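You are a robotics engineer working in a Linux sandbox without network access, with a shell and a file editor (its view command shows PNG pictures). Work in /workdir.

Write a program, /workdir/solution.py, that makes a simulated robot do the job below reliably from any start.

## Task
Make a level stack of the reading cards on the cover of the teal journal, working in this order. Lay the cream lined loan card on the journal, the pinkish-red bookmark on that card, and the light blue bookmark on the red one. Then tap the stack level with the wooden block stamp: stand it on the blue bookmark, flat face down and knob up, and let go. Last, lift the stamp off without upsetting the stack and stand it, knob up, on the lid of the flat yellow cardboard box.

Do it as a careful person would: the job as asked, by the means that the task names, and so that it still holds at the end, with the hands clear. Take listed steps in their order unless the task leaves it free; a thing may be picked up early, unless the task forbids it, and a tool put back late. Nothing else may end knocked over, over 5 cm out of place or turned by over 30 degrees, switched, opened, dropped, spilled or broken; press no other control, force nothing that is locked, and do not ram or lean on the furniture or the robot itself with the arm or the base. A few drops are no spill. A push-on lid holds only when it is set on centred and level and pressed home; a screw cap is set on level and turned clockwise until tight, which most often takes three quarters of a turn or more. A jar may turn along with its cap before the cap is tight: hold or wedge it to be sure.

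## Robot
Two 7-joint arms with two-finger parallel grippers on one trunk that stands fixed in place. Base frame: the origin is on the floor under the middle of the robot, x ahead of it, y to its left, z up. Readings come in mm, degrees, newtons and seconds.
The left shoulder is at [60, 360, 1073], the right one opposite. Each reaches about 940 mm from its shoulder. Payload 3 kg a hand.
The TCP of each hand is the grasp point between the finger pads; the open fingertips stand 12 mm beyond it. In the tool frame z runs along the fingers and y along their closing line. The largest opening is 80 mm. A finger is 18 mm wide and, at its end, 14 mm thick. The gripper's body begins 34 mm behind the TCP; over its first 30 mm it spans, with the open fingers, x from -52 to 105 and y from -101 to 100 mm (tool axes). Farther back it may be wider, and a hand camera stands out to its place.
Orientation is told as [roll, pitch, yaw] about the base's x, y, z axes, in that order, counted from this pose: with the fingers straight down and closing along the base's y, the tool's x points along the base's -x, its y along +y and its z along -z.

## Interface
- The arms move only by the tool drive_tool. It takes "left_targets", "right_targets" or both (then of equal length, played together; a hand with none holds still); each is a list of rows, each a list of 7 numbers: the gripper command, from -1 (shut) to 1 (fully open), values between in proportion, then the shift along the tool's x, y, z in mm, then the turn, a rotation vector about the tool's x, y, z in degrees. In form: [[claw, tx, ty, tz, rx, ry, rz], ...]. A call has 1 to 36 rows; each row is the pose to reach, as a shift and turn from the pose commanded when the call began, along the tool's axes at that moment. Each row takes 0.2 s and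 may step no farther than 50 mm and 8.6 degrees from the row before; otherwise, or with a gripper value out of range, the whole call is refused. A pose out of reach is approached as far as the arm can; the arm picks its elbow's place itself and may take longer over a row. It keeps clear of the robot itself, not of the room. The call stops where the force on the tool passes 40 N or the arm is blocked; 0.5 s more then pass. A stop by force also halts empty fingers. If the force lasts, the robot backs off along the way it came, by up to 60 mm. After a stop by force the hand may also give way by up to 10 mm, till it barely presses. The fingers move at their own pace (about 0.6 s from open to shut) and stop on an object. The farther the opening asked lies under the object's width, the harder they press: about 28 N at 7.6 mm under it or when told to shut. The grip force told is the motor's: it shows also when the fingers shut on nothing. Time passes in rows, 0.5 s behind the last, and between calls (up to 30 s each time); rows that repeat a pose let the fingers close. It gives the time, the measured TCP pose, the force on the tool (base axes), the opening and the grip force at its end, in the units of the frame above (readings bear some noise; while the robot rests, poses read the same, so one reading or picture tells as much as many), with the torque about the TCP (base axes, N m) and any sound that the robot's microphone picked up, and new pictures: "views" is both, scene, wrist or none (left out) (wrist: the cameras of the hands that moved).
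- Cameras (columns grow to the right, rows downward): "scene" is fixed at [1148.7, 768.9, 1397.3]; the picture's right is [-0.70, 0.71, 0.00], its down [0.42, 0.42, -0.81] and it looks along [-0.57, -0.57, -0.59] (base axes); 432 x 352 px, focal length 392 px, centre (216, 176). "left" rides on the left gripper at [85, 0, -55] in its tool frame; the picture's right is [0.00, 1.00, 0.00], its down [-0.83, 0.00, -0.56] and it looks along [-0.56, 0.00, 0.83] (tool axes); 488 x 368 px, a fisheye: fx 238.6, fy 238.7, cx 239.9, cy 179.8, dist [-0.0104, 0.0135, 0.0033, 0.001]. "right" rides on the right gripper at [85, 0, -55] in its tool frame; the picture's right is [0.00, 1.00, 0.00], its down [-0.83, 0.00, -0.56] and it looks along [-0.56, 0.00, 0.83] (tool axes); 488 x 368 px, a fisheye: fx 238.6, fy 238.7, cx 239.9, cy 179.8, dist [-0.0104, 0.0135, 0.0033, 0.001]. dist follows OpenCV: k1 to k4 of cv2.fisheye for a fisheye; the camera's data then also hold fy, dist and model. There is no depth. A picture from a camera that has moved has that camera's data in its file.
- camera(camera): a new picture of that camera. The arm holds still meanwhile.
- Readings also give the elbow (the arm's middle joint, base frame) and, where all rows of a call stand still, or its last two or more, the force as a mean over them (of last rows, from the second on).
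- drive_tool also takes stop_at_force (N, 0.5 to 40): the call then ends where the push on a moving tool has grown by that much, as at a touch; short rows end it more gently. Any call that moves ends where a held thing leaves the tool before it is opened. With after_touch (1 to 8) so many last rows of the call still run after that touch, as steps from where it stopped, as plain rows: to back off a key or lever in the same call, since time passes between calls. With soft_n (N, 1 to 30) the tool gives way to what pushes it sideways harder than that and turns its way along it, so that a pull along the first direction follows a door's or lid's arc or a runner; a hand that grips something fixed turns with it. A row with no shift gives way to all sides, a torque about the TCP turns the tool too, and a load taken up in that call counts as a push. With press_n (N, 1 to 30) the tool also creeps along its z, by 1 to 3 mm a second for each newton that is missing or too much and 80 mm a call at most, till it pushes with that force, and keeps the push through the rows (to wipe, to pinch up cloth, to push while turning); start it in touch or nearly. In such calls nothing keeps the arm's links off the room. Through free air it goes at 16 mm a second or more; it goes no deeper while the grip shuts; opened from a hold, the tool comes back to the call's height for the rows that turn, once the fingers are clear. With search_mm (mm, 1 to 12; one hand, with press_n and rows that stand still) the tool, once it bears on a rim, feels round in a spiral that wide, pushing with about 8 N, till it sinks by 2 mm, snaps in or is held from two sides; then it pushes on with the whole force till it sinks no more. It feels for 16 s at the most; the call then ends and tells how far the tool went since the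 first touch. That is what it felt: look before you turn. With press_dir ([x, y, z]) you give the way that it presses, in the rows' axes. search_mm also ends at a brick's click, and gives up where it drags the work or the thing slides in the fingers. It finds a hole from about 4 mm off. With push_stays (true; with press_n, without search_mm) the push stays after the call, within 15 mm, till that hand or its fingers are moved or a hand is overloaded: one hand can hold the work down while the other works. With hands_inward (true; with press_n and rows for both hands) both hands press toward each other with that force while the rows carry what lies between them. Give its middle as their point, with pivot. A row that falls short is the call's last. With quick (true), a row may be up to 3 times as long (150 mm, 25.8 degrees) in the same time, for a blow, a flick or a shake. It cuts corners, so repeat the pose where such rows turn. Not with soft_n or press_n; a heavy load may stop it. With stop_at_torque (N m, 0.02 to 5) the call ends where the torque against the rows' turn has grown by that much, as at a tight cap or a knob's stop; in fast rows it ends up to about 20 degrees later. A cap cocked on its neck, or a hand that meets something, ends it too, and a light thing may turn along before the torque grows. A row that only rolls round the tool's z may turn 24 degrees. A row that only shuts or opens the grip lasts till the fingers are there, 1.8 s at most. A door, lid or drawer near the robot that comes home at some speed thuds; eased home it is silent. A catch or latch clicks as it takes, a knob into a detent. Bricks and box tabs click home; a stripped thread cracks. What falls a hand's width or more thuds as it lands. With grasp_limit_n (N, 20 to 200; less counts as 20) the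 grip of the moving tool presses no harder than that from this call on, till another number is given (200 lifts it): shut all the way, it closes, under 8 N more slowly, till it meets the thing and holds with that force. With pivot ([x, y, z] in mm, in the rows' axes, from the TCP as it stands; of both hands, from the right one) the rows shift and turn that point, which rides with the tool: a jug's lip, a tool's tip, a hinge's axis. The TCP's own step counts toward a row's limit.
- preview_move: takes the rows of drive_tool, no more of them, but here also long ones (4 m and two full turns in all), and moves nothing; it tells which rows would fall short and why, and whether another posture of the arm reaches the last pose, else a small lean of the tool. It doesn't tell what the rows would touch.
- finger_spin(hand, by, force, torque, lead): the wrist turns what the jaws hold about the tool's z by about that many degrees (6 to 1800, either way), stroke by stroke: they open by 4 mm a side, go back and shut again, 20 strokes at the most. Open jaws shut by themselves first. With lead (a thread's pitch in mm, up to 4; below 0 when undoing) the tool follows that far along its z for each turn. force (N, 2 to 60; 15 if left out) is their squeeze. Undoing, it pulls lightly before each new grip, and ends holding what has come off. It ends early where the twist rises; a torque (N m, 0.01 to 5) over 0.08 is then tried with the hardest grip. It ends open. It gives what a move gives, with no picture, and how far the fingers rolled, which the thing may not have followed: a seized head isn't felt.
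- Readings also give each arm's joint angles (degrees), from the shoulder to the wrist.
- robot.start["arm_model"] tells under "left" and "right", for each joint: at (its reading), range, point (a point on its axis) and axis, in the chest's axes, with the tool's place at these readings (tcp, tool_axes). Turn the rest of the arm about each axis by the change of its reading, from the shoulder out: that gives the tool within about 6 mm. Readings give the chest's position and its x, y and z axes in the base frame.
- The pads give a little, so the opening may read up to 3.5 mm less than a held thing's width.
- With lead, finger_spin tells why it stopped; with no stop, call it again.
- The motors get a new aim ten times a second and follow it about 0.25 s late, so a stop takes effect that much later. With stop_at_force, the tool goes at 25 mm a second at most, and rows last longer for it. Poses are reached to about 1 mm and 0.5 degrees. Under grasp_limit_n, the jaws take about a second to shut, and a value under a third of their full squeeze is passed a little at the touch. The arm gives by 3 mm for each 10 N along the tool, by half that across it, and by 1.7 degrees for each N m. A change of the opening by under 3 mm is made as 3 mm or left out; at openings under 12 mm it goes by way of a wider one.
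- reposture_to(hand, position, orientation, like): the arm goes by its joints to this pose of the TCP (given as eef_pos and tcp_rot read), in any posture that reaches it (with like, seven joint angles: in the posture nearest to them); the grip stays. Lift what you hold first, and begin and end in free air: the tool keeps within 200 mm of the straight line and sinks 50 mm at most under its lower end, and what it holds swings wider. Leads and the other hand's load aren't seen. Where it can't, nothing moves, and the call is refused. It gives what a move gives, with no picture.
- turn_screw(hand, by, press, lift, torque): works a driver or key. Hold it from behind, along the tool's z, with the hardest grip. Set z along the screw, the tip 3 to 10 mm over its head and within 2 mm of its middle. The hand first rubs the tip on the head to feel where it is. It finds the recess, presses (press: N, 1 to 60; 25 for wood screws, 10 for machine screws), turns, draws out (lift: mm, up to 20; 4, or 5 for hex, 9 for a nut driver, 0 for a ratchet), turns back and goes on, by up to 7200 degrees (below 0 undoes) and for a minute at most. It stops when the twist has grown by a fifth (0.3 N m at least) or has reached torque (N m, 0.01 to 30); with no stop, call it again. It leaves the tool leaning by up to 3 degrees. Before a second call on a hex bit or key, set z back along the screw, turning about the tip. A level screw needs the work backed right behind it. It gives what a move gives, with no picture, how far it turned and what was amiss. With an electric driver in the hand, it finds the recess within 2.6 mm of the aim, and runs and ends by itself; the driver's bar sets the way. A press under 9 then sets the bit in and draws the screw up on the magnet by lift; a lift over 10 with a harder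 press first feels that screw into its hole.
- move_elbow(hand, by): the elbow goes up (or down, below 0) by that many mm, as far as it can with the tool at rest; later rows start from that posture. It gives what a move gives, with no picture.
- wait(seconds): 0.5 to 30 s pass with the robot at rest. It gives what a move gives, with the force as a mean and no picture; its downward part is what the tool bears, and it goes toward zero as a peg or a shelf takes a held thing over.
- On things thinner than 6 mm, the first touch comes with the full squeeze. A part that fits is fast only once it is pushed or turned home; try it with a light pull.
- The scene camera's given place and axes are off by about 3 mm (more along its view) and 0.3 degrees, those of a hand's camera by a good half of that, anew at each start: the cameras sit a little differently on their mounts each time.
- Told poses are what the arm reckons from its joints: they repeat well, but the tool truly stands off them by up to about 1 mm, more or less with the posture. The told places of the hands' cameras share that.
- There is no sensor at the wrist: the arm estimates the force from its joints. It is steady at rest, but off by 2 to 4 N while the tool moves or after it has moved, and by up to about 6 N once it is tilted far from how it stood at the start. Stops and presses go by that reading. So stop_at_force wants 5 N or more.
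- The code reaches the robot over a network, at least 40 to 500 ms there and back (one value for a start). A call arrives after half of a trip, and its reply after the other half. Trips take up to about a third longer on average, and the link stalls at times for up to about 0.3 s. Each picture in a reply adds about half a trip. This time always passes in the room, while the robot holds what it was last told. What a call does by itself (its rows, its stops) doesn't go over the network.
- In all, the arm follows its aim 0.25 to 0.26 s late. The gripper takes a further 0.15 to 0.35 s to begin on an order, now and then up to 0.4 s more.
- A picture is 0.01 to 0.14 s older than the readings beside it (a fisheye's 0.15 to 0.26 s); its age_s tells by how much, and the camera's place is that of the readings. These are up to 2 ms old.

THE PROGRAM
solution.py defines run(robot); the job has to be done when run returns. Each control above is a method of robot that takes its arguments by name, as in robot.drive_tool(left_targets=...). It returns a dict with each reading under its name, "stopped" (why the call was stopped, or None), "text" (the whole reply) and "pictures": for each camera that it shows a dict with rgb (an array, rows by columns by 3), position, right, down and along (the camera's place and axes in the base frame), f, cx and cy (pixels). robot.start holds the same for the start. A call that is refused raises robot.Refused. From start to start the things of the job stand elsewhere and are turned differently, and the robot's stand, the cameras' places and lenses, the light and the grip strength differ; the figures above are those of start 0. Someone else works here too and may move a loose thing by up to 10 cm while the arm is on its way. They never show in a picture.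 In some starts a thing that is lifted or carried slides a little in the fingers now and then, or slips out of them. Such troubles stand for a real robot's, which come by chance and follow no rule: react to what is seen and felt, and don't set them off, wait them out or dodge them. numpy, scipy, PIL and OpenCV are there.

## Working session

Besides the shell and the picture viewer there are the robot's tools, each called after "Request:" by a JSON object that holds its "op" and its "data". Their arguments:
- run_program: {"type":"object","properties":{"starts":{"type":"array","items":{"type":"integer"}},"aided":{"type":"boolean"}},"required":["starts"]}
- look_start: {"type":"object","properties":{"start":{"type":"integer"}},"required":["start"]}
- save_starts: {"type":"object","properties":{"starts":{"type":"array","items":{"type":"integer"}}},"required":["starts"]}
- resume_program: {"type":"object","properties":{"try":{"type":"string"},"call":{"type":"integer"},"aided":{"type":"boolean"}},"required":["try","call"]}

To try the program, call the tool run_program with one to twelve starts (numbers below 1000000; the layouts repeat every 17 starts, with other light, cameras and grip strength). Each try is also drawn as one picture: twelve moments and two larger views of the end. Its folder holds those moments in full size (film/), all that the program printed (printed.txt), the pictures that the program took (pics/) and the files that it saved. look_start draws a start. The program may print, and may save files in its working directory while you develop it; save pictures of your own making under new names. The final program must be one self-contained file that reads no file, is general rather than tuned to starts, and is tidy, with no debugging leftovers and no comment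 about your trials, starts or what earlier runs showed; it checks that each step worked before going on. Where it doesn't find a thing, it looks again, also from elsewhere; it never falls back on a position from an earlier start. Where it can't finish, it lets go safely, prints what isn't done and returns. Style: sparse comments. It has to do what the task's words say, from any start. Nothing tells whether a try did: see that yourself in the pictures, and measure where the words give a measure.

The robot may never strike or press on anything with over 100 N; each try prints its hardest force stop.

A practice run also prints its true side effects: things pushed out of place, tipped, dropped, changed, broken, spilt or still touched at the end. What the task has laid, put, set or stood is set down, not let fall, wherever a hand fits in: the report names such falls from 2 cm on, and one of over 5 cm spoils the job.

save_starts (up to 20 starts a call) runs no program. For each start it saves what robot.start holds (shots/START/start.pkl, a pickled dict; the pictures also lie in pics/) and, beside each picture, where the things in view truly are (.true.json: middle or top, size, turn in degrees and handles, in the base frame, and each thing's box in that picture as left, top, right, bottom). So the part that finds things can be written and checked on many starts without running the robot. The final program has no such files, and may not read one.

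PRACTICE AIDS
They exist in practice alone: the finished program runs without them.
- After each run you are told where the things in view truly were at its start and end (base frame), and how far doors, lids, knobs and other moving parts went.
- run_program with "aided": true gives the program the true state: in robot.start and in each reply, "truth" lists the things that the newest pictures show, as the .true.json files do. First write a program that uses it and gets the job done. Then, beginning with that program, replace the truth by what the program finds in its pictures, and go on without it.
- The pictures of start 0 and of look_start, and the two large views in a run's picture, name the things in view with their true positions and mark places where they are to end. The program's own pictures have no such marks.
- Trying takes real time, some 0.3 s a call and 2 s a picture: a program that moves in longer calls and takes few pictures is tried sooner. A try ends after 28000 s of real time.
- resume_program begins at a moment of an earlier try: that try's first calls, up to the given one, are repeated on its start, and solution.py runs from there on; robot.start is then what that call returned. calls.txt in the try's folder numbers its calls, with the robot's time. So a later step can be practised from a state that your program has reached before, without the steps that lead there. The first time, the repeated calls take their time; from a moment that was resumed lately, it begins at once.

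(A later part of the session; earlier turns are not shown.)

```bash
cd /workdir && cat src/c_arm.py src/d_plan.py
```

```text
# ---------------------------------------------------------------- moving

def frames(poses):
    """Tool axes of poses (x, y, z, yaw, pitch, roll): turned by yaw from straight down, then with the
    fingers swung forward by pitch and to the left by roll."""
    yaw, pitch, roll = np.reshape(poses, (-1, 6)).T[3:]
    spin = Rotation.from_rotvec(np.outer(yaw, UP), degrees=True)
    swing = Rotation.from_rotvec(np.column_stack([roll, -pitch, 0 * yaw]), degrees=True)
    return ((spin * swing).as_matrix() @ TOOL_DOWN).reshape(*np.shape(poses)[:-1], 3, 3)


def tool_points(poses, points):
    return poses[..., None, :3] + points @ np.swapaxes(frames(poses), -1, -2)


def shifted(poses, by):
    return poses + np.asarray(by) @ np.eye(3, 6)


def raised(poses, by):
    return shifted(poses, by * UP)


def backed(poses, by):
    return shifted(poses, -by * frames(poses)[..., 2])


def filled(keys, count):
    """Paths through key poses (..., key, 6), with `count` poses on each leg."""
    keys = np.asarray(keys)
    legs = np.linspace(keys[..., :-1, :], keys[..., 1:, :], count, endpoint=False, axis=-2)
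    return np.concatenate([legs.reshape(*keys.shape[:-2], -1, 6), keys[..., -1:, :]], -2)


def penalty(room, enough, scale=BAD):
    """Zero with enough room, `scale` with none."""
    return scale * np.maximum(1 - room / enough, 0) ** 2


class Arm:
    def __init__(self, robot, side):
        self.robot, self.side = robot, side
        self.mirror = 1 if side == 'left' else -1
        model = robot.start['arm_model'][side]
        chest, axes = np.array(robot.start['chest position']), np.array(robot.start['chest axes'])
        self.zero, (self.low, self.high) = np.array(model['at']), np.array(model['range']).T
        self.pivots, self.tcp = chest + np.array(model['point']) @ axes, chest + np.array(model['tcp']) @ axes
        self.axes = np.array(model['axis']) @ axes
        self.axes /= norm(self.axes)[:, None]
        self.tool = Rotation.from_matrix((np.array(model['tool_axes']) @ axes).T).as_matrix()
        self.shoulder = self.pivots[0]
        self.home = np.array([420, 570 * self.mirror, 1060, 0, 0, 0.])
        self.opening, self.held, self.grip, self.load = WIDE, None, None, np.zeros((0, 3))
        self.read(robot.start, 0)

    def read(self, reply, near_yaw):
        self.joints = np.array(reply[f'{self.side}_joint angles'], float)
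        self.gap = reply[f'{self.side}_finger_gap']
        turn = Rotation.from_euler('xyz', reply[f'{self.side}_tcp_rot'], degrees=True)
        yaw = 2 * np.degrees(np.arctan2(*turn.as_quat()[2:]))
        roll, pitch, _ = (Rotation.from_rotvec(-yaw * UP, degrees=True) * turn).as_rotvec(degrees=True)
        self.pose = np.array([*reply[f'{self.side}_eef_pos'], near_yaw + wrap(yaw - near_yaw, 360), -pitch, roll])

    def forward(self, joints):
        angles = np.radians(joints - self.zero)[..., None, None]
        cross = np.cross(np.eye(3), self.axes[:, None])
        turns = np.eye(3) + np.sin(angles) * cross + (1 - np.cos(angles)) * (cross @ cross)
        turn, shift, pivots, axes = np.tile(np.eye(3), (len(joints), 1, 1)), 0, [], []
        for i in range(7):
            pivots.append(turn @ self.pivots[i] + shift)
            axes.append(turn @ self.axes[i])
            turn = turn @ turns[:, i]
            shift = pivots[-1] - turn @ self.pivots[i]
        return turn @ self.tcp + shift, turn @ self.tool, np.stack(pivots, 1), np.stack(axes, 1)

    def solve(self, poses, joints, rounds):
        """Joint angles for the poses by least motion from the given ones, the miss, and the joints' places."""
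        wanted = frames(poses)
        joints = np.broadcast_to(joints, (len(poses), 7))
        for left in range(rounds, -1, -1):
            tcp, frame, pivots, axes = self.forward(joints)
            error = np.hstack([(poses[:, :3] - tcp) / 300,
                               Rotation.from_matrix(wanted @ np.swapaxes(frame, 1, 2)).as_rotvec()])
            miss = 300 * norm(error)
            if not left or miss.max() < .3:
                return joints, miss, pivots
            effect = np.concatenate([np.cross(axes, tcp[:, None] - pivots) / 300, axes], 2)
            damped = np.swapaxes(effect, 1, 2) @ effect + 4e-4 * np.eye(6)
            step = np.degrees(effect @ np.linalg.solve(damped, error[..., None]))[..., 0]
            joints = np.clip(joints + step / np.maximum(1, abs(step).max(1, keepdims=True) / 20), self.low, self.high)

    def trace(self, paths, joints):
        """Follow paths (path, step, 6): the joint angles, how awkward they are, and the joints' places."""
        steps = []
        for poses in np.swapaxes(paths, 0, 1):
            steps.append(self.solve(poses, joints, 5 if steps else 25))
            joints = steps[-1][0]
        joints, miss, pivots = (np.stack(part, 1) for part in zip(*steps))
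        strain = (penalty(np.minimum(joints - self.low, self.high - joints).min(-1), 20)
                  + penalty(joints[..., 3] - 27, 35, 6) + penalty(abs(joints[..., 5]), 14, 4)
                  + 6 * ramp(abs(joints[..., 2]), 35, 85) ** 2 + 2 * BAD * ramp(miss, 1, 4) + miss / 5)
        return joints, strain, pivots

    def usual_joints(self, poses):
        heading = bearing(poses[..., :3] - self.shoulder)
        joints = np.zeros((*heading.shape, 7)) + (0, 25, 0, 110, 0, 45, 0)
        joints[..., 0], joints[..., 6] = -self.mirror * heading, self.mirror * (poses[..., 3] - heading)
        return joints

    def unwound(self, poses):
        """The poses with their yaw brought into the wrist's range."""
        middle = bearing(poses[..., :3] - self.shoulder) + self.mirror * (self.low[6] + self.high[6]) / 2
        poses = np.array(poses)
        poses[..., 3] = middle + wrap(poses[..., 3] - middle, 360)
        return poses

    def onward(self, poses):
        """The poses of a path, turned by whole turns so that it starts near the present yaw."""
        poses = np.array(poses)
        poses[..., 3] -= 360 * round((poses.flat[3] - self.pose[3]) / 360)
        return poses

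    def is_at(self, pose, mm=15, degrees=8):
        return norm(self.pose[:3] - pose[:3]) < mm and norm(self.pose[3:] - pose[3:]) < degrees

    def drive(self, *keys, step=30., turn=6., rest=0, **options):
        """Move through the key poses. False if the robot stopped on the way."""
        poses, pressing = [self.pose], 'press_n' in options
        for key in keys:
            change = key - poses[-1]
            count = int(max(norm(change[:3]) / step, norm(change[3:]) / turn)) + 1
            poses += list(np.linspace(poses[-1], key, count + 1)[1:])
        poses = np.array(poses[1:] + poses[-1:] * rest)
        for part in np.array_split(poses, -(-len(poses) // 22)):
            frame = frames(self.pose)
            if pressing:
                part[:, 2], options['press_dir'] = self.pose[2], (-UP @ frame).tolist()
            rows = np.column_stack([np.full(len(part), 2 * self.opening / WIDE - 1),
                                    (part[:, :3] - self.pose[:3]) @ frame,
                                    Rotation.from_matrix(frame.T @ frames(part)).as_rotvec(degrees=True)])
            yaw = (self.pose[3] + part[-1, 3]) / 2
            reply = self.robot.drive_tool(**{f'{self.side}_targets': rows.tolist()}, **options)
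            self.read(reply, yaw)
            dbg_drive(self, part, options, reply)  #DBG
            if self.held and self.gap < HELD_GAP[self.held][0]:
                name, self.held, self.load = self.held, None, np.zeros((0, 3))
                raise Setback(f'the {name} slipped from the fingers')
            if reply['stopped']:
                return False
            if not self.is_at(part[-1], 30 if pressing else 10, 6):
                raise Setback(f'the {self.side} arm fell short')
        return True

    def move(self, *keys, **options):
        if not self.drive(*keys, **options):
            raise Setback(f'the {self.side} arm met something')

    def creep(self, *keys, step=5., force=6, near=0.):
        """Move gently. A stop counts as a touch when it comes this near the end, or twice in one place."""
        for key in keys:
            while True:
                before = self.pose
                if self.drive(key, step=step, turn=3, stop_at_force=force):
                    break
                if norm(self.pose[:3] - key[:3]) < near or norm(self.pose - before) < 1.5:
                    return False
        return True

    def touch(self, pose, above=6, below=6):
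        """Go down until the tool bears on something. Gives the height of that over the pose, or None."""
        if (self.creep(raised(pose, above))
                and self.creep(raised(pose, -below), step=1.5, force=5, near=below + 1.5)):
            return None
        return self.pose[2] - pose[2]

    def open(self, opening):
        if opening > self.opening:
            self.held, self.load = None, np.zeros((0, 3))
        if opening != self.opening:
            self.opening = opening
            self.drive(self.pose, rest=4)

    def take(self, thing, grip=None):
        """Shut the fingers on the thing, which has to be between them."""
        self.open(0)
        least, most = HELD_GAP[thing.name]
        if not least <= self.gap <= most:
            raise Setback(f'the fingers missed the {thing.name}')
        self.held, self.grip = thing.name, grip
        height = BLOCK[2] if thing.name == 'stamp' else thing.size[2]
        outline = thing.outline(18)
        self.load = (np.vstack([outline, outline + height * UP]) - self.pose[:3]) @ frames(self.pose)

    def reposture(self, pose, joints):
        turn = Rotation.from_matrix(frames(pose) @ TOOL_DOWN).as_euler('xyz', degrees=True)
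        reply = self.robot.reposture_to(hand=self.side, position=pose[:3].tolist(), orientation=turn.tolist(),
                                        like=np.clip(joints, self.low, self.high).tolist())
        self.read(reply, pose[3])
        dbg(self.side, 'reposture', self.pose.round(1), self.joints.round(), 'like', joints.round(), reply['stopped'])  #DBG
        if reply['stopped']:
            raise Setback(f'the {self.side} arm met something')

    def relax(self, pose):
        """Take the usual posture at this pose in free air, unless the arm is near it already."""
        usual = self.solve(pose[None], self.usual_joints(pose), 30)[0][0]
        if abs(self.joints - usual).max() > 25:
            self.reposture(pose, usual)

    def look(self):
        picture = self.robot.camera(camera=self.side)['pictures'][self.side]
        dbg_picture(self, picture)  #DBG
        return self.view(picture, tool_points(self.pose, self.load) if self.held else None)

    def view(self, picture, load=None):
        return View(picture, (self.pose[:3], frames(self.pose), self.gap), load)


# ---------------------------------------------------------------- planning

STACK = ('journal', 'card', 'red', 'blue')
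BOOKMARKS, STAMPS = ('red', 'blue'), ('stamp', FALLEN)
BOTTOM_UP = ('box', *STACK, *STAMPS)
BASES = ('journal', 'box')
HOVER, CARRY, OVERHANG = 70, 20, 42
OPENING = {'red': 52, 'blue': 52, 'stamp': 60, FALLEN: 42}
# Spheres (x, y, z, radius) round the gripper's body, its camera and the wrist, in the tool's axes.
BODY = np.array([(0, y, -54, 22) for y in range(-80, 81, 32)] + [(0, y, -80, 30) for y in range(-72, 73, 36)]
                + [(-36, 0, -52, 20), (-36, 0, -80, 20), (55, 0, -70, 14), (90, -12, -58, 22), (90, 12, -58, 22),
                   (0, 65, -125, 35), (0, 0, -130, 60), (0, 0, -190, 55), (0, 0, -245, 55)], float)


def finger_points(opening):
    return np.array([(x, side * (opening / 2 + y), z) for side in (-1, 1) for x in (-9, 0, 9)
                     for y, z in ((0, TIP), (FINGER, TIP), (FINGER, -5), (25, -22))], float)


def tip_grips(places, height, yaws, pitches):
    """Poses in a thing's axes with the lowest edge of the fingertips at this height, and what each costs."""
    grips = corners(places, (0,), (height,), yaws, pitches, (0,))
    costs = abs(grips[:, 0]) / 20 + abs(grips[:, 4]) / 5
    return shifted(backed(grips, TIP), np.outer(9 * abs(np.sin(np.radians(grips[:, 4]))), UP)), costs


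def holding_grips(thing):
    if thing.name in BOOKMARKS:
        return tip_grips((-40, -20, 0, 20, 40), 0, (0, 180), (-15, 0, 15))
    if thing.name == 'stamp':
        grips = corners((0,), (0,), (KNOB_HEIGHT,), range(0, 360, 15), (-50, -40, -30, -15, 0, 15, 30, 40, 50), (0,))
        return grips, abs(grips[:, 4]) / 20
    grips, costs = [], []
    for depth, reach in product((0, 24, 49), (10, 6)):
        along, _, height = thing.stem(depth)
        yaws = (0, 180) if depth else (-35, 0, 35, 145, 180, 215)
        grips.append(tip_grips((along,), height - reach, yaws, (-25, -12, 0, 12, 25))[0])
        costs.append(depth / 25 + (10 - reach) * 1.5 + abs(grips[-1][:, 4]) / 8)
    grips = np.vstack(grips)
    parts = np.vstack([BODY, np.pad(finger_points(OPENING[FALLEN]), ((0, 0), (0, 1)))])
    free = (thing.distance(tool_points(thing.place(grips), parts[:, :3])) - parts[:, 3]).min(1) > 3
    return grips, np.where(free, np.hstack(costs), np.inf)


def righting_grips(fallen, pitch):
    """One hold on the knob, in the axes of the stamp while it lies and once it is swung near enough upright."""
    lying = (*fallen.stem(0) + UP, 0, pitch, 0)
    return backed(np.array([lying, (0, 0, KNOB_HEIGHT, -90, pitch + min(fallen.tilt, 90), 0)]), 4)


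def card_grip(side, slope, lift):
    """The pose in the card's axes that holds its near end, sloping down to a far end this much lifted."""
    length, angle = SIZE['card'][0], np.radians(slope)
    at = np.array([length / 2, 0, lift]) + (length - TIP) * np.array([-np.cos(angle), 0, np.sin(angle)])
    return np.array([*at, 90 * side, 0, side * (slope - 90)])


def card_keys(side):
    """Key poses in the card's axes: to take it at the desk's edge, to raise it, and to lay it down."""
    grip, steep = card_grip(side, 0, .9), card_grip(side, 45, 0)
    take = [shifted(steep, (-70, 0, 120)), backed(grip, 38), grip]
    lift = [grip, card_grip(side, 16, 3), card_grip(side, 32, 5), card_grip(side, 32, SIZE['journal'][2] + CARRY)]
    lower_tip = tool_points(steep, np.array([[0, side * (WIDE / 2 + FINGER), TIP]]))[0]
    steep = shifted(steep, (2 - SIZE['card'][0] / 2, 0, 3) - lower_tip)
    lay = [card_grip(side, 32, CARRY), card_grip(side, 32, 1.5), steep, shifted(steep, (-25, 0, 0)),
           shifted(steep, (-35, 0, 70))]
    return np.array(take), np.array(lift), shifted(np.array(lay), (-4, 0, 0))


def drag_paths(thing, goal, grips, count):
    """Poses that drag a flat thing to the goal. It lags in a turn, so they turn further than it has to."""
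    turn = wrap(goal.yaw - thing.yaw)
    turn += turn / 5 + np.clip(turn / 2, -4, 4)
    return np.stack([Thing(thing.name, thing.toward(goal, share).at, thing.yaw + share * turn).place(grips)
                     for share in np.linspace(0, 1, count)], -2)


@dataclass
class Plan:
< truncated lines 299-409 >
... stamp.size)) for view in views]
        bases = [self.things[base] for base in BASES if base in self.things and name not in BASES]
        places = [(window, self.level)] + [(square(base.at, 80), base.top[2]) for base in bases]
        if name in BOOKMARKS:
            places += [(square(base.at, 110), self.level, roll) for roll in (35, 60) for base in bases]
        if known and known.at[2] > self.level + 1:
            places.insert(0, (square(known.at, 50), known.at[2]))
        thing = next(filter(None, (find(*place) for place in places)), None)
        if thing is None:
            return False
        level = max([self.level] + [other.top[2] for other in self.beneath(thing)])
        if abs(level - thing.at[2]) > 2:
            thing = find(square(thing.at, 50), level) or thing
        thing.at[2] = level
        if known:
            thing.yaw = known.yaw + wrap(thing.yaw - known.yaw)
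        for rider in self.things.values():
            if name == 'journal' and known and rider.at[2] > known.top[2] - 1 and known.bears(rider):
                rider.at, rider.yaw = thing.world(known.local(rider.at)), rider.yaw + thing.yaw - known.yaw
        self.things[name] = thing
        return True

    def rests_on(self, name, support, slack):
        thing, below = self.things[name], self.things[support]
        along, across, rise = abs(below.local(thing.at) - below.size[2] * UP)
        if support == 'box':
            along, across = along / 1.5, across / 2
        askew = 0 if name == 'stamp' else abs(wrap(thing.yaw - below.yaw))
        return rise < 1 and max(along / 10, across / 6, askew / 6) < slack

    def rate(self, arm, paths, joints, opening, name=None, supports=(), limit=BAD):
        """For each path: its cost, its least room toward unknown things and the joint angles at its end.
        The named thing is left out, and the fingers and their load may touch the supports."""
        joints, strain, pivots = arm.trace(paths, joints)
        tips = tool_points(paths, np.vstack([finger_points(opening), arm.load]))
        forearm = np.linspace(pivots[..., 4, :], pivots[..., 3, :], 4, axis=-2)
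        body = np.concatenate([tool_points(paths, BODY[:, :3]), forearm], -2)
        radii = np.append(BODY[:, 3], [68] * 4)
        from_desk = np.maximum(-self.inside(body), body[..., 2] - self.level)
        parked = np.linspace(arm.shoulder, arm.home[:3], 5) * (1, -1, 1)
        from_parked_arm = norm(np.minimum(body[..., None, :] - parked, (np.inf, np.inf, 0))).min(-1) - 80
        room = np.minimum((np.min([self.room(body, name), from_desk, from_parked_arm], 0) - radii).min(-1),
                          self.room(tips, name, *supports).min(-1))
        loose = np.minimum((self.clutter.distance(body) - radii).min(-1), self.clutter.distance(tips).min(-1))
        hard = strain + penalty(room - 2, 15)
        costs = hard + 3 * np.log1p(penalty(loose, 25, 2))
        return np.where(hard.max(1) < limit, costs.max(1) + costs.mean(1), np.inf), loose.min(1), joints[:, -1]

    def distrust(self, poses):
        """A cost for poses like those in which something went wrong."""
        return sum(6 * np.exp(-(norm(poses[..., :3] - pose[:3]) / 60) ** 2 - (norm(poses[..., 3:] - pose[3:]) / 40) ** 2)
                   for pose in self.mishaps)

    def rate_grips(self, arm, thing, grips, opening):
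        poses = arm.unwound(thing.place(grips))
        paths = filled(np.stack([backed(poses, HOVER), poses], 1), 2)
        supports = [other.name for other in self.beneath(thing)]
        costs = self.rate(arm, paths, arm.usual_joints(poses), opening, thing.name, supports)[0]
        return costs + self.distrust(poses) + norm(poses - arm.pose) / 150, poses

    def plan_put(self, arm, grips, costs, goals, inertia=0):
        plans = []
        for goal, extra in goals:
            total, poses = self.rate_grips(arm, goal, grips, OPENING[goal.name])
            total += costs + extra + inertia * ramp(norm(poses - arm.pose), 25, 40)
            plans.append(Plan(total.min(), arm, grips[total.argmin()], goal, OPENING[goal.name]))
        return cheapest(plans)

    def can_lower(self, arm, goal):
        pose = arm.onward(goal.place(arm.grip))
        cost = self.rate(arm, filled([(arm.pose, pose, backed(pose, HOVER))], 4), arm.joints, OPENING[goal.name], goal.name)[0]
        outline = goal.outline(8) + UP
        return cost[0] < BAD and min(self.inside(outline).min(), self.clutter.distance(outline).min()) > 12

    def plan_carry(self, arms, name, goals):
        grips, extra = holding_grips(self.things[name])
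        plans = []
        for arm in arms:
            costs = extra + self.rate_grips(arm, self.things[name], grips, OPENING[name])[0]
            usable = np.isfinite(costs)
            if usable.any():
                plans.append(self.plan_put(arm, grips[usable], costs[usable], goals))
        return cheapest(filter(None, plans))

    def plan_righting(self, arms, fallen):
        """Take the fallen stamp by its knob and swing it upright, to a goal in the air."""
        plans = []
        supports = [name for name, other in self.things.items() if other.top[2] < fallen.ball[2] - 9]
        over = np.array([*fallen.ball[:2], self.floor(fallen.ball, 60) + CARRY])
        goals = [Thing('stamp', over, fallen.yaw + 90 + turn) for turn in range(-150, 151, 30)]
        for arm in arms:
            for pitch in arm.grip[4:5] if arm.held else np.array([0, 7]) - min(fallen.tilt, 90) / 2:
                grip, upright = righting_grips(fallen, pitch)
                pose = fallen.place(grip)
                lead = [] if arm.held else [backed(pose, HOVER), pose]
                paths = filled([(*lead, raised(pose, CARRY), goal.place(upright)) for goal in goals], 6)
                paths += (arm.onward(pose) if arm.held else arm.unwound(pose)) - pose
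                joints = arm.trace(filled([(arm.pose, paths[0, 0])], 12), arm.joints)[0][0, -1]
                costs = self.rate(arm, paths, joints, OPENING[FALLEN], FALLEN, supports, np.inf if arm.held else BAD)[0]
                costs += (norm(paths[:, 0] - arm.pose) + norm(paths[:, -1] - paths[:, 0])) / 150
                plans.append(Plan(costs.min() + self.distrust(paths[0, 6]), arm, grip, goals[costs.argmin()], OPENING[FALLEN]))
        return cheapest(plans)

    def plan_shove(self, arms, name, goals):
        """Fingertips press on the flat thing and drag it; only wide ones can turn it."""
        thing, plans = self.things[name], []
        supports = [other.name for other in self.beneath(thing) + self.props(thing) if other.margin(thing.at) < 0]
        others = [other for other in self.things.values() if other.name not in (name, *supports)]
        for goal, extra in goals:
            rims = np.array([thing.toward(goal, share).outline(10) + UP / 2 for share in np.linspace(0, 1, 7)])
            for room, scale in [(other.margin(rims), BAD) for other in others] + [(self.clutter.distance(rims), 4)]:
                extra += penalty(room[1:].min() + max(0, 10 - room[0].min()), 20, scale)
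            for arm, opening in product(arms if extra < 2 * BAD else (), (WIDE, 20)):
                places = (0,) if opening == WIDE else range(-50, 51, 25)
                yaws = (0, 90, 180, 270) if opening + 2 * FINGER < thing.size[1] else (90, 270)
                grips, costs = tip_grips(places, thing.size[2], yaws, (-35, -20, 0, 20, 35))
                for prop in self.props(thing)[:1]:
                    grips, costs = np.vstack([shifted(grips, (0, y, 0)) for y in (-6, 0, 6)]), np.tile(costs, 3)
                    room = prop.margin(thing.world(grips[:, :3]))
                    costs += (room.max() - room) / 8 + abs(grips[:, 1]) / 6
                paths = drag_paths(thing, goal, grips, 7)
                paths += arm.unwound(paths[:, :1]) - paths[:, :1]
                on_desk = self.inside(tool_points(paths, finger_points(opening)[1::4])).min((1, 2)) > 8
                paths = np.concatenate([backed(paths[:, :1], HOVER), paths], 1)
                costs += self.rate(arm, paths, arm.usual_joints(paths[:, 0]), opening, name, supports)[0]
                costs += np.where(on_desk, extra, np.inf) + self.distrust(paths[:, 1])
                costs += norm(paths[:, 0] - arm.pose) / 150 + (opening < WIDE) * abs(wrap(goal.yaw - thing.yaw))
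                plans.append(Plan(costs.min(), arm, grips[costs.argmin()], goal, opening))
        return cheapest(plans)

    def plan_lay(self, arm, leads, joints, goals, inertia=0):
        """For each run of lead poses and its first posture: the cost of laying the card after it, and where."""
        places = [Thing('card', goal.at, self.heading + wrap(goal.yaw - self.heading, 360)) for goal, _ in goals]
        lay = card_keys(arm.mirror)[2]
        paths = filled([np.vstack([lead, place.place(lay)]) for lead, place in product(leads, places)], 4)
        costs = self.rate(arm, paths, np.repeat(joints, len(places), 0), WIDE, 'card', ['journal'])[0]
        costs += inertia * (abs(paths[:, -1, 3] - paths[:, 0, 3]) > 15)
        costs = costs.reshape(len(leads), -1) + [extra for _, extra in goals]
        return costs.min(1), [places[i] for i in costs.argmin(1)]

    def plan_edge_grips(self, arms, cards, goals, count=12):
        """Ways to take the card where it juts over the edge and lay it. Their grip is the posture to come in with."""
        plans = []
        for arm in arms:
            take, lift, _ = card_keys(arm.mirror)
            tries = [(card, extra, (0, 45, elbow, 148, wrist, 100, -90))
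                     for card, extra in cards for elbow in (-25, -5, 15) for wrist in (-140, 140)]
            paths = filled([card.place(take[::-1]) for card, _, _ in tries], 5)
            joints = arm.solve(paths[:, 0], np.array([seed for *_, seed in tries], float), 40)[0]
            costs, _, entries = self.rate(arm, paths, joints, 30, 'card')
            costs += self.distrust(paths[:, 0])
            order = np.argsort(costs + [extra for _, extra, _ in tries])
            few = [i for sign in (-1, 1) for i in order[np.isfinite(costs[order]) & (joints[order, 4] * sign > 0)][:count]]
            if few:
                costs[few] += self.plan_lay(arm, [tries[i][0].place(lift) for i in few], joints[few], goals)[0]
                plans += [Plan(costs[i] + tries[i][1], arm, entries[i], tries[i][0], 30) for i in few]
        return sorted((plan for plan in plans if np.isfinite(plan.cost)), key=lambda plan: plan.cost)

    def jutting(self, at, yaw):
        """The card moved square to the edge until it juts out by OVERHANG."""
        depth = (SIZE['card'][0] / 2 - OVERHANG) * np.cos(np.radians(yaw - self.heading))
        return Thing('card', at + (depth - self.inside(at)) * unit(self.heading), yaw)

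    def plan_route(self, arm, goals, limit=1.5 * BAD):
        """Key poses of the best way to one of the goals and its room toward unknown things, or None."""
        start, tumbles = arm.pose, arm.held in STAMPS
        inward = ((0, 0), (50, 0), (100, 0)) if tumbles else ((0, 0),)
        direct = product((0,), (False,), inward, (.5,))
        detours = product((0, 30, 70, 130, 210), (False, True), (*inward, (-70, 0), (-170, 0), (-60, 110), (-60, -110)),
                          (0, .5, 1))
        for options, good in ((direct, 2), (detours, np.inf)):
            routes = []
            for goal, (rise, level, aside, turned) in product(goals, options):
                first, last = raised(start, rise), raised(goal, rise)
                if level:
                    first[2] = last[2] = max(first[2], last[2])
                middle = shifted((first + last) / 2, (*aside, 0))
                middle[3:] = first[3:] + turned * (last[3:] - first[3:])
                routes.append([start, first, middle, last, goal])
            routes = np.array(routes)
            paths = filled(routes, 7)
            costs, loose, _ = self.rate(arm, paths, arm.joints, arm.opening, arm.held, limit=limit)
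            if costs.min() < good:
                costs += norm(np.diff(routes, axis=1)).sum(1) / 200
                if arm.held:
                    from_edge = self.inside(tool_points(paths, arm.load)).mean(2)
                    costs += routes[..., 2].max(1) / 40 + 4 * ramp(from_edge.min(1), 30, 0)
                    costs += 12 * tumbles * ramp(from_edge, 150, 40).mean(1)
                dbg('route', len(routes), routes[costs.argmin()][1:4, :4].round().tolist(), costs.min().round(1), loose[costs.argmin()].round())  #DBG
                return routes[costs.argmin()][1:], loose[costs.argmin()]
        return None

    def goals_on(self, name, support):
        """Ways for the thing to lie on the middle of the support, each with a cost for lying askew."""
        below = self.things[support]
        turns = range(0, 360, 180 if name in BOOKMARKS else 30)
        return [(Thing(name, below.top, below.yaw + turn), (support != 'box') * abs(wrap(turn)) / 10) for turn in turns]

    def free_spots(self, name, arms, near, count=8):
        """Clear places on the desk for the thing, near a point and in easy reach of the arms, each with a cost."""
        thing = self.things[name]
        spots = [Thing(name, self.edge + depth * unit(self.heading) + along * unit(self.heading + 90), yaw)
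                 for depth, along in product(range(60, 241, 30), range(-540, 541, 30))
                 for yaw in (thing.yaw, self.heading, self.heading + 90)]
        rims = np.array([spot.outline(20) + UP for spot in spots])
        places = np.array([spot.at for spot in spots])
        room = np.minimum(self.room(rims, name), self.clutter.distance(rims)).min(1)
        costs = (penalty(room, 100 if name == 'stamp' else 50) + penalty(self.inside(rims).min(1), 25)
                 + norm(places - near) / 150 + np.where(room > 15, 0, np.inf))
        for arm in arms:
            costs += penalty(780 - norm((places - arm.shoulder)[:, :2]), 80)
        return [(replace(thing, at=spots[i].at, yaw=spots[i].yaw + turn), costs[i]) for i in np.argsort(costs)[:count]
                if np.isfinite(costs[i]) for turn in (0, 180)]

    def nudges(self, name, count=12):
        """Places close by that give the flat thing more room, each with a cost."""
        thing, goals = self.things[name], []
        for reach, way in product((30, 55, 85, 120, 160), range(0, 360, 20)):
            goal = Thing(name, thing.at + reach * unit(way), thing.yaw)
            rims = np.array([thing.toward(goal, share).outline(10) for share in (0, .3, .6, 1)])
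            room = np.min([other.margin(rims).min(1) for other in self.things.values() if other is not thing], 0)
            if self.inside(goal.at) > 22 and room.min() > min(room[0], 8) - 3:
                loose = self.clutter.distance(rims[-1] + UP).min()
                goals.append((goal, reach / 60 + penalty(min(room[-1], loose), 35, 5) + penalty(self.inside(goal.at), 60)))
        return sorted(goals, key=lambda goal: goal[1])[:count]
```

```bash
cd /workdir && sed -n 78,196p src/d_plan.py
```

```text
@dataclass
class Plan:
    cost: float
    arm: Arm
    grip: np.ndarray
    goal: Thing
    opening: float


def cheapest(plans):
    return min((plan for plan in plans if np.isfinite(plan.cost)), key=lambda plan: plan.cost, default=None)


class Desk:
    """What is known of the desk and the things on it, and what moves among them cost."""

    def __init__(self, level, edge):
        self.level, (self.edge, self.heading) = level, edge
        self.things, self.clutter, self.mishaps = {}, None, []

    def map_clutter(self, views):
        self.clutter = Clutter(views, self.level, (self.edge, self.heading), self.things.values())

    def inside(self, points):
        return (points - self.edge) @ unit(self.heading)

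    def room(self, points, *skipped):
        return np.min([thing.distance(points) for name, thing in self.things.items() if name not in skipped], 0)

    def beneath(self, thing):
        lower = [self.things[name] for name in BOTTOM_UP[:BOTTOM_UP.index(thing.name)] if name in self.things]
        return [other for other in lower if other.bears(thing) and thing.name != 'journal']

    def props(self, thing):
        """The things on whose rim this one may be leaning."""
        return [other for other in map(self.things.get, BASES)
                if other and other.margin(thing.outline(6)).min() < 4 and not other.bears(thing)]

    def riders(self, name):
        """The things that lie across this one on the journal, the topmost first."""
        thing, *later = map(self.things.get, BOTTOM_UP[BOTTOM_UP.index(name):])
        if thing is None or thing.at[2] < self.level + 8:
            return []
        return [other for other in later[::-1] if other and thing.overlaps(other)]

    def buried(self, name):
        return any(self.things[name].bears(rider) for rider in self.riders(name))

    def floor(self, points, reach=0):
        """The height of the desk under the points, or of what lies flat on it within this reach."""
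        heights = np.full(points.shape[:-1], self.level)
        for thing in self.things.values():
            if thing.name not in STAMPS:
                heights = np.maximum(heights, thing.top[2] * (thing.margin(points) < reach))
        return heights

    def could_rest(self, poses):
        """Whether a stamp in these poses has its ball or its block down on something, and neither inside it."""
        ball = poses[:, :3]
        block = ball - (KNOB_HEIGHT - BLOCK[2] / 2) * stamp_axes(poses[:, 3:])[:, 2]
        over_edge = self.inside(ball) < 0
        return (((ball[:, 2] > self.floor(ball, -5) + 9) | over_edge) & (block[:, 2] > self.floor(block, -5) + 8)
                & ((ball[:, 2] < self.floor(ball, 13) + 17) | (block[:, 2] < self.floor(block) + 34)))

    def recognise_stamp(self, views, window):
        """Look for the stamp standing, and for a fallen one near where it was or where something went wrong."""
        def remoteness(points):
            return np.min([norm((points - place[:3])[..., :2]) for place in [known.at, *self.mishaps]], 0)
        known, close = self.things.get('stamp') or self.things.get(FALLEN), len(views) == 1
        grid = ground(*window, self.level, 2 if close else 3)
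        grid = grid[self.clutter.distance(grid + KNOB_HEIGHT * UP) > KNOB_RADIUS]
        grid[:, 2] = self.floor(grid)
        score, pose = find_stamp(views, grid + KNOB_HEIGHT * UP)
        if known and score:
            score -= .08 * ramp(remoteness(pose[:3]), 130, 230)
        stamp = Thing('stamp', pose[:3] - KNOB_HEIGHT * UP, pose[5]) if score > (.4 if close else .35) else None
        if known and score < .55:
            grid = grid[remoteness(grid) < 170][::1 + close]
            other, pose = find_stamp(views, np.vstack([grid + rise * UP for rise in range(-7, 70, 5)]), self.could_rest)
            if other > max(1.3 * score, .51 if close else .3):
                ball, (yaw, tilt, roll) = pose[:3], pose[3:]
                stamp = FallenStamp.with_ball_at(ball, yaw, tilt, roll)
                if stamp.tilt < 17:
                    stamp = Thing('stamp', np.array([*ball[:2], self.floor(ball)]), yaw + roll)
                elif abs(stamp.at[2] - self.floor(stamp.at)) < 7:
                    stamp.at[2] = self.floor(stamp.at)
        if stamp is None:
            return False
        if known and known.name == stamp.name == 'stamp':
            stamp.yaw = known.yaw + wrap(stamp.yaw - known.yaw)
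            if close and norm(stamp.at - known.at) < 13:
                # A low view tells little about how far off it stands.
                sight = views[0].eye - stamp.top
                stamp.at[:2] = known.toward(stamp, (sight[2] / norm(sight)) ** 2).at[:2]
        if known:
            del self.things[known.name]
        self.things[stamp.name] = stamp
        return True

    def recognise(self, name, views, window):
        """Look for the thing in the window and on what it may lie on. What lies on the journal moves with it."""
        def find(window, level, roll=0):
            partly_hidden = name == 'card' and level > self.level + 8 and 'journal' in self.things
            thing = find_flat(spine_side(views, self.things['journal']) if partly_hidden else views,
                              name, window, level, known, roll)
            return thing if thing and (not roll or self.props(thing)) else None
        if name in STAMPS:
            return self.recognise_stamp(views, window)
        known = self.things.get(name)
        if 'stamp' in self.things:
            stamp = self.things['stamp']
            outline = np.vstack([corners((-.5, .5), (-.5, .5), (0, .3)), corners((-.2, .2), (-.4, .4), (1,))])
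            views = [view.without(stamp.world(outline * stamp.size)) for view in views]
        bases = [self.things[base] for base in BASES if base in self.things and name not in BASES]
        places = [(window, self.level)] + [(square(base.at, 80), base.top[2]) for base in bases]
        if name in BOOKMARKS:
            places += [(square(base.at, 110), self.level, roll) for roll in (35, 60) for base in bases]
```

```bash
cd /workdir && cat src/e_job.py
```

```text
# ---------------------------------------------------------------- the job

STEPS = (('card', 'journal', 'lay the loan card on the journal'),
         ('red', 'card', 'lay the red bookmark on the card'),
         ('blue', 'red', 'lay the blue bookmark on the red one'),
         ('stamp', 'blue', 'tap the stack with the stamp'),
         ('stamp', 'box', 'stand the stamp on the box'))
SURVEY = np.array([(520, 200, 1090), (690, 140, 1050), (690, 340, 1050), (640, 540, 1050)], float)
WHOLE_DESK = (440, 1020, -720, 720)


def needed(value, complaint):
    if value is None:
        raise Setback(complaint)
    return value


class Job:
    def __init__(self, robot):
        self.robot = robot
        self.arms = [Arm(robot, side) for side in ('left', 'right')]
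        self.desk, self.active = None, None
        self.done = self.moves = self.surveys = 0
        self.corrections = [0] * len(STEPS)

    # ------------------------------------------------------------ getting about

    def follow(self, arm, route):
        keys, loose = needed(route, f'the {arm.side} arm has no way to go')
        if loose > 0:
            arm.move(*keys, step=20 if arm.held else 35, rest=1)
        elif not arm.creep(*keys, force=8):
            raise Setback(f'the {arm.side} arm met something')

    def activate(self, arm):
        if self.active not in (arm, None):
            self.park(self.active)
        self.active = arm

    def travel(self, arm, goal):
        self.activate(arm)
        route = self.desk.plan_route(arm, [goal])
        if route is None and not arm.held:
            self.straighten(arm)
            route = self.desk.plan_route(arm, [goal])
        self.follow(arm, route)

    def withdraw(self, arm):
        """Up and back to where the arm is free to change its posture."""
        self.activate(arm)
        goals = [np.array([x, y, 1010, *arm.pose[3:]]) for x in (410, 470)
                 for y in (arm.pose[1], (arm.pose[1] + arm.shoulder[1]) / 2)]
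        try:
            self.follow(arm, self.desk.plan_route(arm, goals, np.inf))
        except Setback:
            if arm.pose[2] < self.desk.level + 150:
                raise

    def straighten(self, arm):
        self.withdraw(arm)
        arm.relax(np.array([450, arm.pose[1], 1010, 0, 0, 0]))

    def park(self, arm):
        if abs(arm.joints[4]) > 70:
            self.straighten(arm)
        if not arm.is_at(arm.home):
            self.travel(arm, arm.home)
        arm.relax(arm.home)
        self.active = None

    # ------------------------------------------------------------ looking

    def survey(self):
        """Look over the whole desk with both hands, each time from somewhat different places."""
        aside = np.array([-35, 45, 10]) * (self.surveys % 3)
        views = [] if self.surveys else [arm.view(self.robot.start['pictures'][arm.side]) for arm in self.arms]
        self.surveys += 1
        for arm in self.arms:
            arm.open(WIDE)
            for at in SURVEY + aside:
                arm.move(np.array([*at * (1, arm.mirror, 1), 0, 0, 0]), step=45, rest=1)
                views.append(arm.look())
            arm.move(arm.home, step=45, rest=1)
            views.append(arm.look())
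            arm.relax(arm.home)
        overview = View(self.robot.camera(camera='scene')['pictures']['scene'])
        dbg_survey(views, overview)  #DBG
        if self.desk is None:
            try:
                self.chart(desk_level(views), views, overview)
                level = self.feel_desk()
            except Setback:
                self.desk = None
                raise
            self.chart(level, views, overview)
        else:
            self.take_stock(views, overview)

    def chart(self, level, views, overview):
        self.desk = Desk(level, needed(find_edge(views, level), 'the edge of the desk was not found'))
        self.desk.map_clutter(views + [overview])
        self.take_stock(views, overview)

    def take_stock(self, views, overview):
        desk = self.desk
        unseen = [name for name in ('box', 'journal', 'stamp', 'blue', 'red', 'card')
                  if not (desk.buried(name) or desk.recognise(name, views, WHOLE_DESK))]
        desk.map_clutter(views + [overview])
        not_due = set(STACK[self.done + 2:]) & set(desk.things)
        missing = [name for name in unseen if name not in not_due and not desk.riders(name)]
        if missing:
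            raise Setback(f'not found: {", ".join(missing)}')

    def feel_desk(self):
        desk = self.desk
        near = desk.things['card'].at
        arm = min(self.arms, key=lambda arm: norm(arm.shoulder - near))
        spot = needed(next(iter(desk.free_spots('stamp', [arm], near)), None), 'the desk has no clear place')[0]
        pose = raised(np.array([*spot.at, 0, 0, 0]), TIP)
        self.travel(arm, raised(pose, 50))
        arm.open(20)
        height = arm.touch(pose, 15, 15)
        arm.move(raised(pose, HOVER))
        return desk.level + needed(height, 'the desk was not felt') - .3

    def locate(self, arm, *names):
        """Find these things near where they were: from here, else from higher up and from the sides."""
        origin, views = arm.pose, []
        for shift in ((0, 0, 0), (-30, 0, 80), (-50, 110, 130), (-50, -110, 130)):
            if any(shift):
                route = self.desk.plan_route(arm, [shifted(origin, shift)])
                if route is None:
                    continue
                self.follow(arm, route)
            views.append(arm.look())
            names = [name for name in names
                     if not self.desk.recognise(name, views[-1:], square(self.desk.things[name].at, 130))]
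            if not names:
                break
        if len(views) > 1:
            self.travel(arm, origin)
        if names:
            raise Setback(f'not found: {", ".join(names)}')
        return views[0]

    def approach(self, name, planner):
        """Hover over the thing as the planner wants, and look, until it is where the plan took it to be."""
        for looks in range(5):
            plan, before = needed(planner(), f'there is no way to handle the {name}'), self.desk.things[name]
            dbg('plan', name, plan.arm.side, round(plan.cost, 1), plan.grip.round(), plan.opening, plan.goal.at.round(), round(plan.goal.yaw))  #DBG
            hover = backed(plan.arm.unwound(before.place(plan.grip)), HOVER)
            if not plan.arm.is_at(hover):
                self.travel(plan.arm, hover)
            elif looks:
                return plan
            plan.arm.open(plan.opening)
            self.locate(plan.arm, name)
            if name not in self.desk.things:
                raise Surprise
            if self.desk.things[name].agrees(before, 3 + 2 * looks):
                return plan
        raise Setback(f'the {name} does not keep still')

    # ------------------------------------------------------------ handling

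    def shove(self, name, goals):
        plan = self.approach(name, lambda: self.desk.plan_shove(self.arms, name, goals))
        arm, thing = plan.arm, self.desk.things[name]
        path = arm.onward(drag_paths(thing, plan.goal, plan.grip, 5))
        arm.open(plan.opening)
        arm.move(backed(path[0], HOVER - 15))
        height, leaning = needed(arm.touch(path[0]), f'the {name} was not felt'), self.desk.props(thing)
        if height > (25 if leaning else 12):
            raise Setback(f'something is in the way over the {name}')
        base = [other.name for other in self.desk.beneath(thing)[:1]]
        force, step = 5 if plan.opening < WIDE else 7, 2 if leaning else 4.5
        if not (arm.drive(arm.pose, rest=2, press_n=force)
                and arm.drive(*path[1:], step=step, turn=3, rest=1, press_n=force, stop_at_force=20)):
            self.desk.mishaps.append(path[0])
        thing.at = thing.at + (arm.pose - path[0])[:3] * (1, 1, 0)
        above = backed(arm.pose, HOVER)
        arm.drive(raised(arm.pose, 15), step=8)
        arm.move(above, step=15, rest=1)
        self.locate(arm, *base, name)

    def pick(self, arm, thing, grip):
        pose = arm.onward(thing.place(grip))
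        arm.move(backed(pose, HOVER - 15))
        if thing.name in STAMPS:
            if not arm.creep(pose):
                raise Setback('the fingers met something beside the stamp')
        else:
            height = arm.touch(pose)
            if height is not None and height > 2.2:
                raise Setback(f'the fingers met something beside the {thing.name}')
            floor = pose[2] + 1 if thing.at[2] > self.desk.level + 1 or height is None else -np.inf
            arm.move(raised(arm.pose, max(.3, floor - arm.pose[2])))
        arm.take(thing, grip)
        arm.move(raised(arm.pose, CARRY + 5), step=8)

    def grip_now(self, arm, view):
        """The grip on a held bookmark as the picture shows it."""
        grip = arm.grip
        if arm.held in STAMPS:
            return grip
        seen = find_flat([arm.view(view.picture)], arm.held, square(arm.pose, 70), arm.pose[2] - grip[2])
        if seen is None:
            return grip
        seen.yaw = arm.pose[3] - grip[3] + wrap(seen.yaw - arm.pose[3] + grip[3])
        along, across, _ = seen.local(arm.pose[:3])
        dbg('in hand', round(along, 1), round(across, 1), round(arm.pose[3] - seen.yaw, 1), 'was', grip.round(1))  #DBG
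        return np.array([along, *grip[1:]]) if abs(across) < 8 and abs(along) < 70 else grip

    def put(self, arm, goals, *base):
        """Set the held thing down at one of the goals, which move with the named base thing."""
        name = arm.held
        for looks in range(6):
            plan = needed(self.desk.plan_put(arm, arm.grip[None], 0, goals(), 2 * looks),
                          f'there is no way to set the {name} down')
            pose = arm.unwound(plan.goal.place(arm.grip))
            if looks and arm.is_at(raised(pose, CARRY)):
                break
            self.travel(arm, raised(pose, CARRY))
            arm.grip = self.grip_now(arm, self.locate(arm, *base))
        else:
            raise Setback(f'the place for the {name} does not keep still')
        self.set_down(arm, plan.goal, *base)

    def set_down(self, arm, goal, *base):
        pose = arm.onward(goal.place(arm.grip))
        arm.move(raised(pose, CARRY - 4))
        needed(arm.touch(pose, below=25), f'the {goal.name} was not felt to arrive')
        arm.move(raised(arm.pose, .4))
        arm.open(OPENING[goal.name])
        self.desk.things[goal.name] = goal
        arm.move(backed(arm.pose, HOVER), step=12, rest=2)
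        self.locate(arm, *base, goal.name)

    def carry(self, name, goals, *base):
        plan = self.approach(name, lambda: self.desk.plan_carry(self.arms, name, goals()))
        self.pick(plan.arm, self.desk.things[name], plan.grip)
        self.put(plan.arm, goals, *base)

    def set_aside(self, name, *finishers):
        desk = self.desk
        spots = desk.free_spots(name, finishers, desk.things[name].at)
        if name == 'stamp' or desk.plan_carry(self.arms, name, spots):
            self.carry(name, lambda: spots)
        else:
            self.shove(name, spots + [(goal, cost + self.moves) for goal, cost in desk.nudges(name)])

    def bring(self, name, support):
        """One move that gets a bookmark or the stamp onto the support, or makes that possible."""
        desk = self.desk
        if desk.plan_carry(self.arms, name, desk.goals_on(name, support)):
            self.carry(name, lambda: desk.goals_on(name, support), 'box' if support == 'box' else 'journal')
            return
        finisher = min(self.arms, key=lambda arm: norm(arm.shoulder - desk.things[support].at))
        aside = desk.free_spots('stamp', [finisher], desk.things['stamp'].at)
        stamp_first = self.stamp_hinders(name, support) and desk.plan_carry(self.arms, 'stamp', aside)
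        self.set_aside('stamp' if stamp_first else name, finisher)

    def stamp_hinders(self, name, support):
        desk = self.desk

        def possible():
            return [desk.plan_carry(self.arms, name, [(desk.things[name], 0)]) is not None,
                    any(desk.plan_put(arm, *holding_grips(desk.things[name]), desk.goals_on(name, support)) for arm in self.arms)]
        if name == 'stamp':
            return False
        with_stamp, stamp = possible(), desk.things.pop('stamp')
        without = possible()
        desk.things['stamp'] = stamp
        return with_stamp != without

    def stand_up(self):
        """One move that gets the fallen stamp nearer to standing."""
        desk = self.desk
        fallen = desk.things[FALLEN]
        plan = desk.plan_righting(self.arms, fallen)
        if plan is None or plan.cost > BAD:
            spots = [(spot, cost + there.cost) for spot, cost in desk.free_spots(FALLEN, [], fallen.at, 12)
                     if (there := desk.plan_righting(self.arms, spot)) and (plan is None or there.cost < plan.cost - 5)]
            if plan is None or desk.plan_carry(self.arms, FALLEN, spots):
                self.carry(FALLEN, lambda: spots)
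                return
        plan = self.approach(FALLEN, lambda: desk.plan_righting(self.arms, desk.things[FALLEN]))
        arm, upright = plan.arm, righting_grips(desk.things[FALLEN], plan.grip[4])[1]
        self.pick(arm, desk.things[FALLEN], plan.grip)
        plan = desk.plan_righting([arm], desk.things[FALLEN])
        arm.move(arm.onward(plan.goal.place(upright)), turn=4)
        del desk.things[FALLEN]
        desk.things['stamp'], arm.held, arm.grip = plan.goal, 'stamp', upright
        below = replace(plan.goal, at=np.array([*plan.goal.at[:2], desk.level]))
        if desk.can_lower(arm, below):
            self.set_down(arm, below)
        else:
            spots = desk.free_spots('stamp', [arm], below.at, 20)
            self.put(arm, lambda: spots)

    # ------------------------------------------------------------ the card

    def bring_card(self):
        """One move that gets the card nearer to lying square on the journal."""
        desk = self.desk
        card, journal = desk.things['card'], desk.things['journal']
        if journal.bears(card):
            self.shove('card', [(Thing('card', journal.top, journal.yaw), 0)])
            return
        card = Thing('card', card.at, desk.heading + wrap(card.yaw - desk.heading))
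        slants = [card.yaw] if abs(card.yaw - desk.heading) < 35 else []
        ready = [(card, -1 - self.moves)] if slants and norm(desk.jutting(card.at, card.yaw).at - card.at) < 7 else []
        slants += [yaw for yaw in desk.heading + np.arange(-28, 29, 14) if abs(yaw - card.yaw) > 7]
        places = [(desk.jutting(card.at + aside * unit(desk.heading + 90), yaw),
                   abs(aside) / 80 + abs(yaw - desk.heading) / 30 + (1 + self.moves) * (yaw != card.yaw))
                  for aside in range(-280, 281, 40) for yaw in slants]
        places = [(place, cost) for place, cost in places if desk.room(place.outline(20), 'card').min() > 15]
        plans = desk.plan_edge_grips(self.arms, ready + places, desk.goals_on('card', 'journal'))
        dbg('edge grips', [(round(p.cost, 1), p.goal.at[1].round(), round(p.goal.yaw)) for p in plans[:4]], plans and plans[0].grip.round())  #DBG
        if plans and plans[0].goal is card:
            self.lay_card(plans[0].arm, card, plans[0].grip)
            return
        # Turning takes the fingers wide apart, and so has to be done further in.
        goals = {id(plan.goal): (Thing('card', plan.goal.at + (plan.goal.yaw != card.yaw) * 65 * unit(desk.heading),
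                                       plan.goal.yaw), plan.cost - plans[0].cost) for plan in plans[::-1]}
        goals = sorted(goals.values(), key=lambda goal: goal[1])[:6]
        self.shove('card', goals if desk.plan_shove(self.arms, 'card', goals) else desk.nudges('card'))

    def lay_card(self, arm, card, posture):
        take, lift, _ = map(card.place, card_keys(arm.mirror))
        self.withdraw(arm)
        arm.open(30)
        try:
            arm.reposture(take[0], posture)
        except self.robot.Refused:
            self.desk.mishaps += [take[2]] * 2
            return
        arm.move(take[1], step=20, rest=1)
        if not arm.creep(take[2]):
            raise Setback('the fingers met something at the card')
        arm.take(card)
        arm.move(*lift[1:], step=10, turn=4)
        self.put_card(arm, lambda: self.desk.goals_on('card', 'journal'), 'journal')

    def put_card(self, arm, goals, *base):
        desk = self.desk
        for looks in range(6):
            costs, best = desk.plan_lay(arm, [arm.pose], [arm.joints], goals(), 2 * looks)
            dbg('lay', costs.round(1), best[0].at.round(), round(best[0].yaw))  #DBG
            if not np.isfinite(costs[0]):
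                raise Setback('there is no way to lay the card down')
            hover, down, steep, back, out = best[0].place(card_keys(arm.mirror)[2])
            if looks and arm.is_at(hover):
                break
            self.travel(arm, hover)
            self.locate(arm, *base)
        else:
            raise Setback('the journal does not keep still')
        arm.move(hover, down, step=5, rest=1)
        for opening in (14, 30, 55, WIDE):
            arm.open(opening)
        desk.things['card'] = best[0]
        arm.move(steep, back, step=3, turn=2)
        arm.move(out, step=15)
        self.straighten(arm)
        self.inspect(*base, 'card')

    def inspect(self, *names):
        """Look at these things from close above the last one."""
        thing, plans = self.desk.things[names[-1]], []
        grips, extra = tip_grips((0,), thing.size[2], range(0, 360, 45), (-30, 0, 30))
        for arm in self.arms:
            costs = extra + self.desk.rate_grips(arm, thing, raised(grips, 10), WIDE)[0]
            plans.append(Plan(costs.min(), arm, grips[costs.argmin()], thing, WIDE))
        plan = needed(cheapest(plans), f'there is no way to look at the {thing.name}')
        self.travel(plan.arm, backed(plan.arm.unwound(thing.place(plan.grip)), HOVER))
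        self.locate(plan.arm, *names)

    # ------------------------------------------------------------ the whole

    def holds(self, step, allowance=0.):
        name, support, _ = STEPS[step]
        return self.desk.rests_on(name, support, min(1 + .6 * self.corrections[step], 2.2) + allowance)

    def advance(self):
        desk, height = self.desk, min(self.done, 3)
        if FALLEN in desk.things:
            self.stand_up()
        elif height and not self.holds(height - 1, .8):
            self.done, self.moves = height - 1, 0
        elif self.holds(self.done):
            self.done, self.moves = self.done + 1, 0
            dbg('DONE', self.done)  #DBG
        else:
            self.make_move(*STEPS[self.done][:2])
            if height and not desk.riders(STACK[height]):
                self.inspect('journal', STACK[height])

    def make_move(self, name, support):
        desk = self.desk
        thing = (desk.riders(name) + [desk.things[name]])[0]
        self.moves += 1
        self.corrections[self.done] += thing.name == name and desk.things[support].bears(thing)
        if thing.name != 'stamp' and desk.props(thing) and desk.plan_shove(self.arms, thing.name, desk.nudges(thing.name)):
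            self.shove(thing.name, desk.nudges(thing.name))
        elif thing.name != name:
            self.set_aside(thing.name)
        elif name == 'card':
            self.bring_card()
        else:
            self.bring(name, support)

    def let_go(self, arm):
        """Set down whatever the hand holds, open it and lift it clear."""
        if arm.held:
            spots = self.desk.free_spots(arm.held, [arm], arm.pose[:3])
            with suppress(Setback):
                if arm.held == 'card':
                    self.put_card(arm, lambda: spots)
                else:
                    self.put(arm, lambda: spots)
        if arm.held:
            arm.creep(raised(arm.pose, -400))
        arm.open(max(arm.opening, 60))
        for away in (backed, raised):
            with suppress(Setback):
                arm.move(away(arm.pose, 50), step=10)

    def recover(self):
        arm = self.active
        if arm and self.desk:
            self.desk.mishaps.append(arm.pose)
            self.let_go(arm)
            self.park(arm)

    def work(self):
        setbacks, lost = 0, True
        for _ in range(70):
            try:
                if lost:
                    self.recover()
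                    if setbacks > 11:
                        break
                    self.survey()
                    lost = False
                if self.done == len(STEPS):
                    break
                with suppress(Surprise):
                    self.advance()
            except (Setback, self.robot.Refused) as trouble:
                print('Setback:', trouble)
                setbacks, lost = setbacks + 1, True
        with suppress(Setback, self.robot.Refused):
            if self.active and self.active.held:
                self.let_go(self.active)
            if self.active:
                self.park(self.active)
        for *_, step in STEPS[self.done:]:
            print('Not done:', step)


def run(robot):
    Job(robot).work()
```

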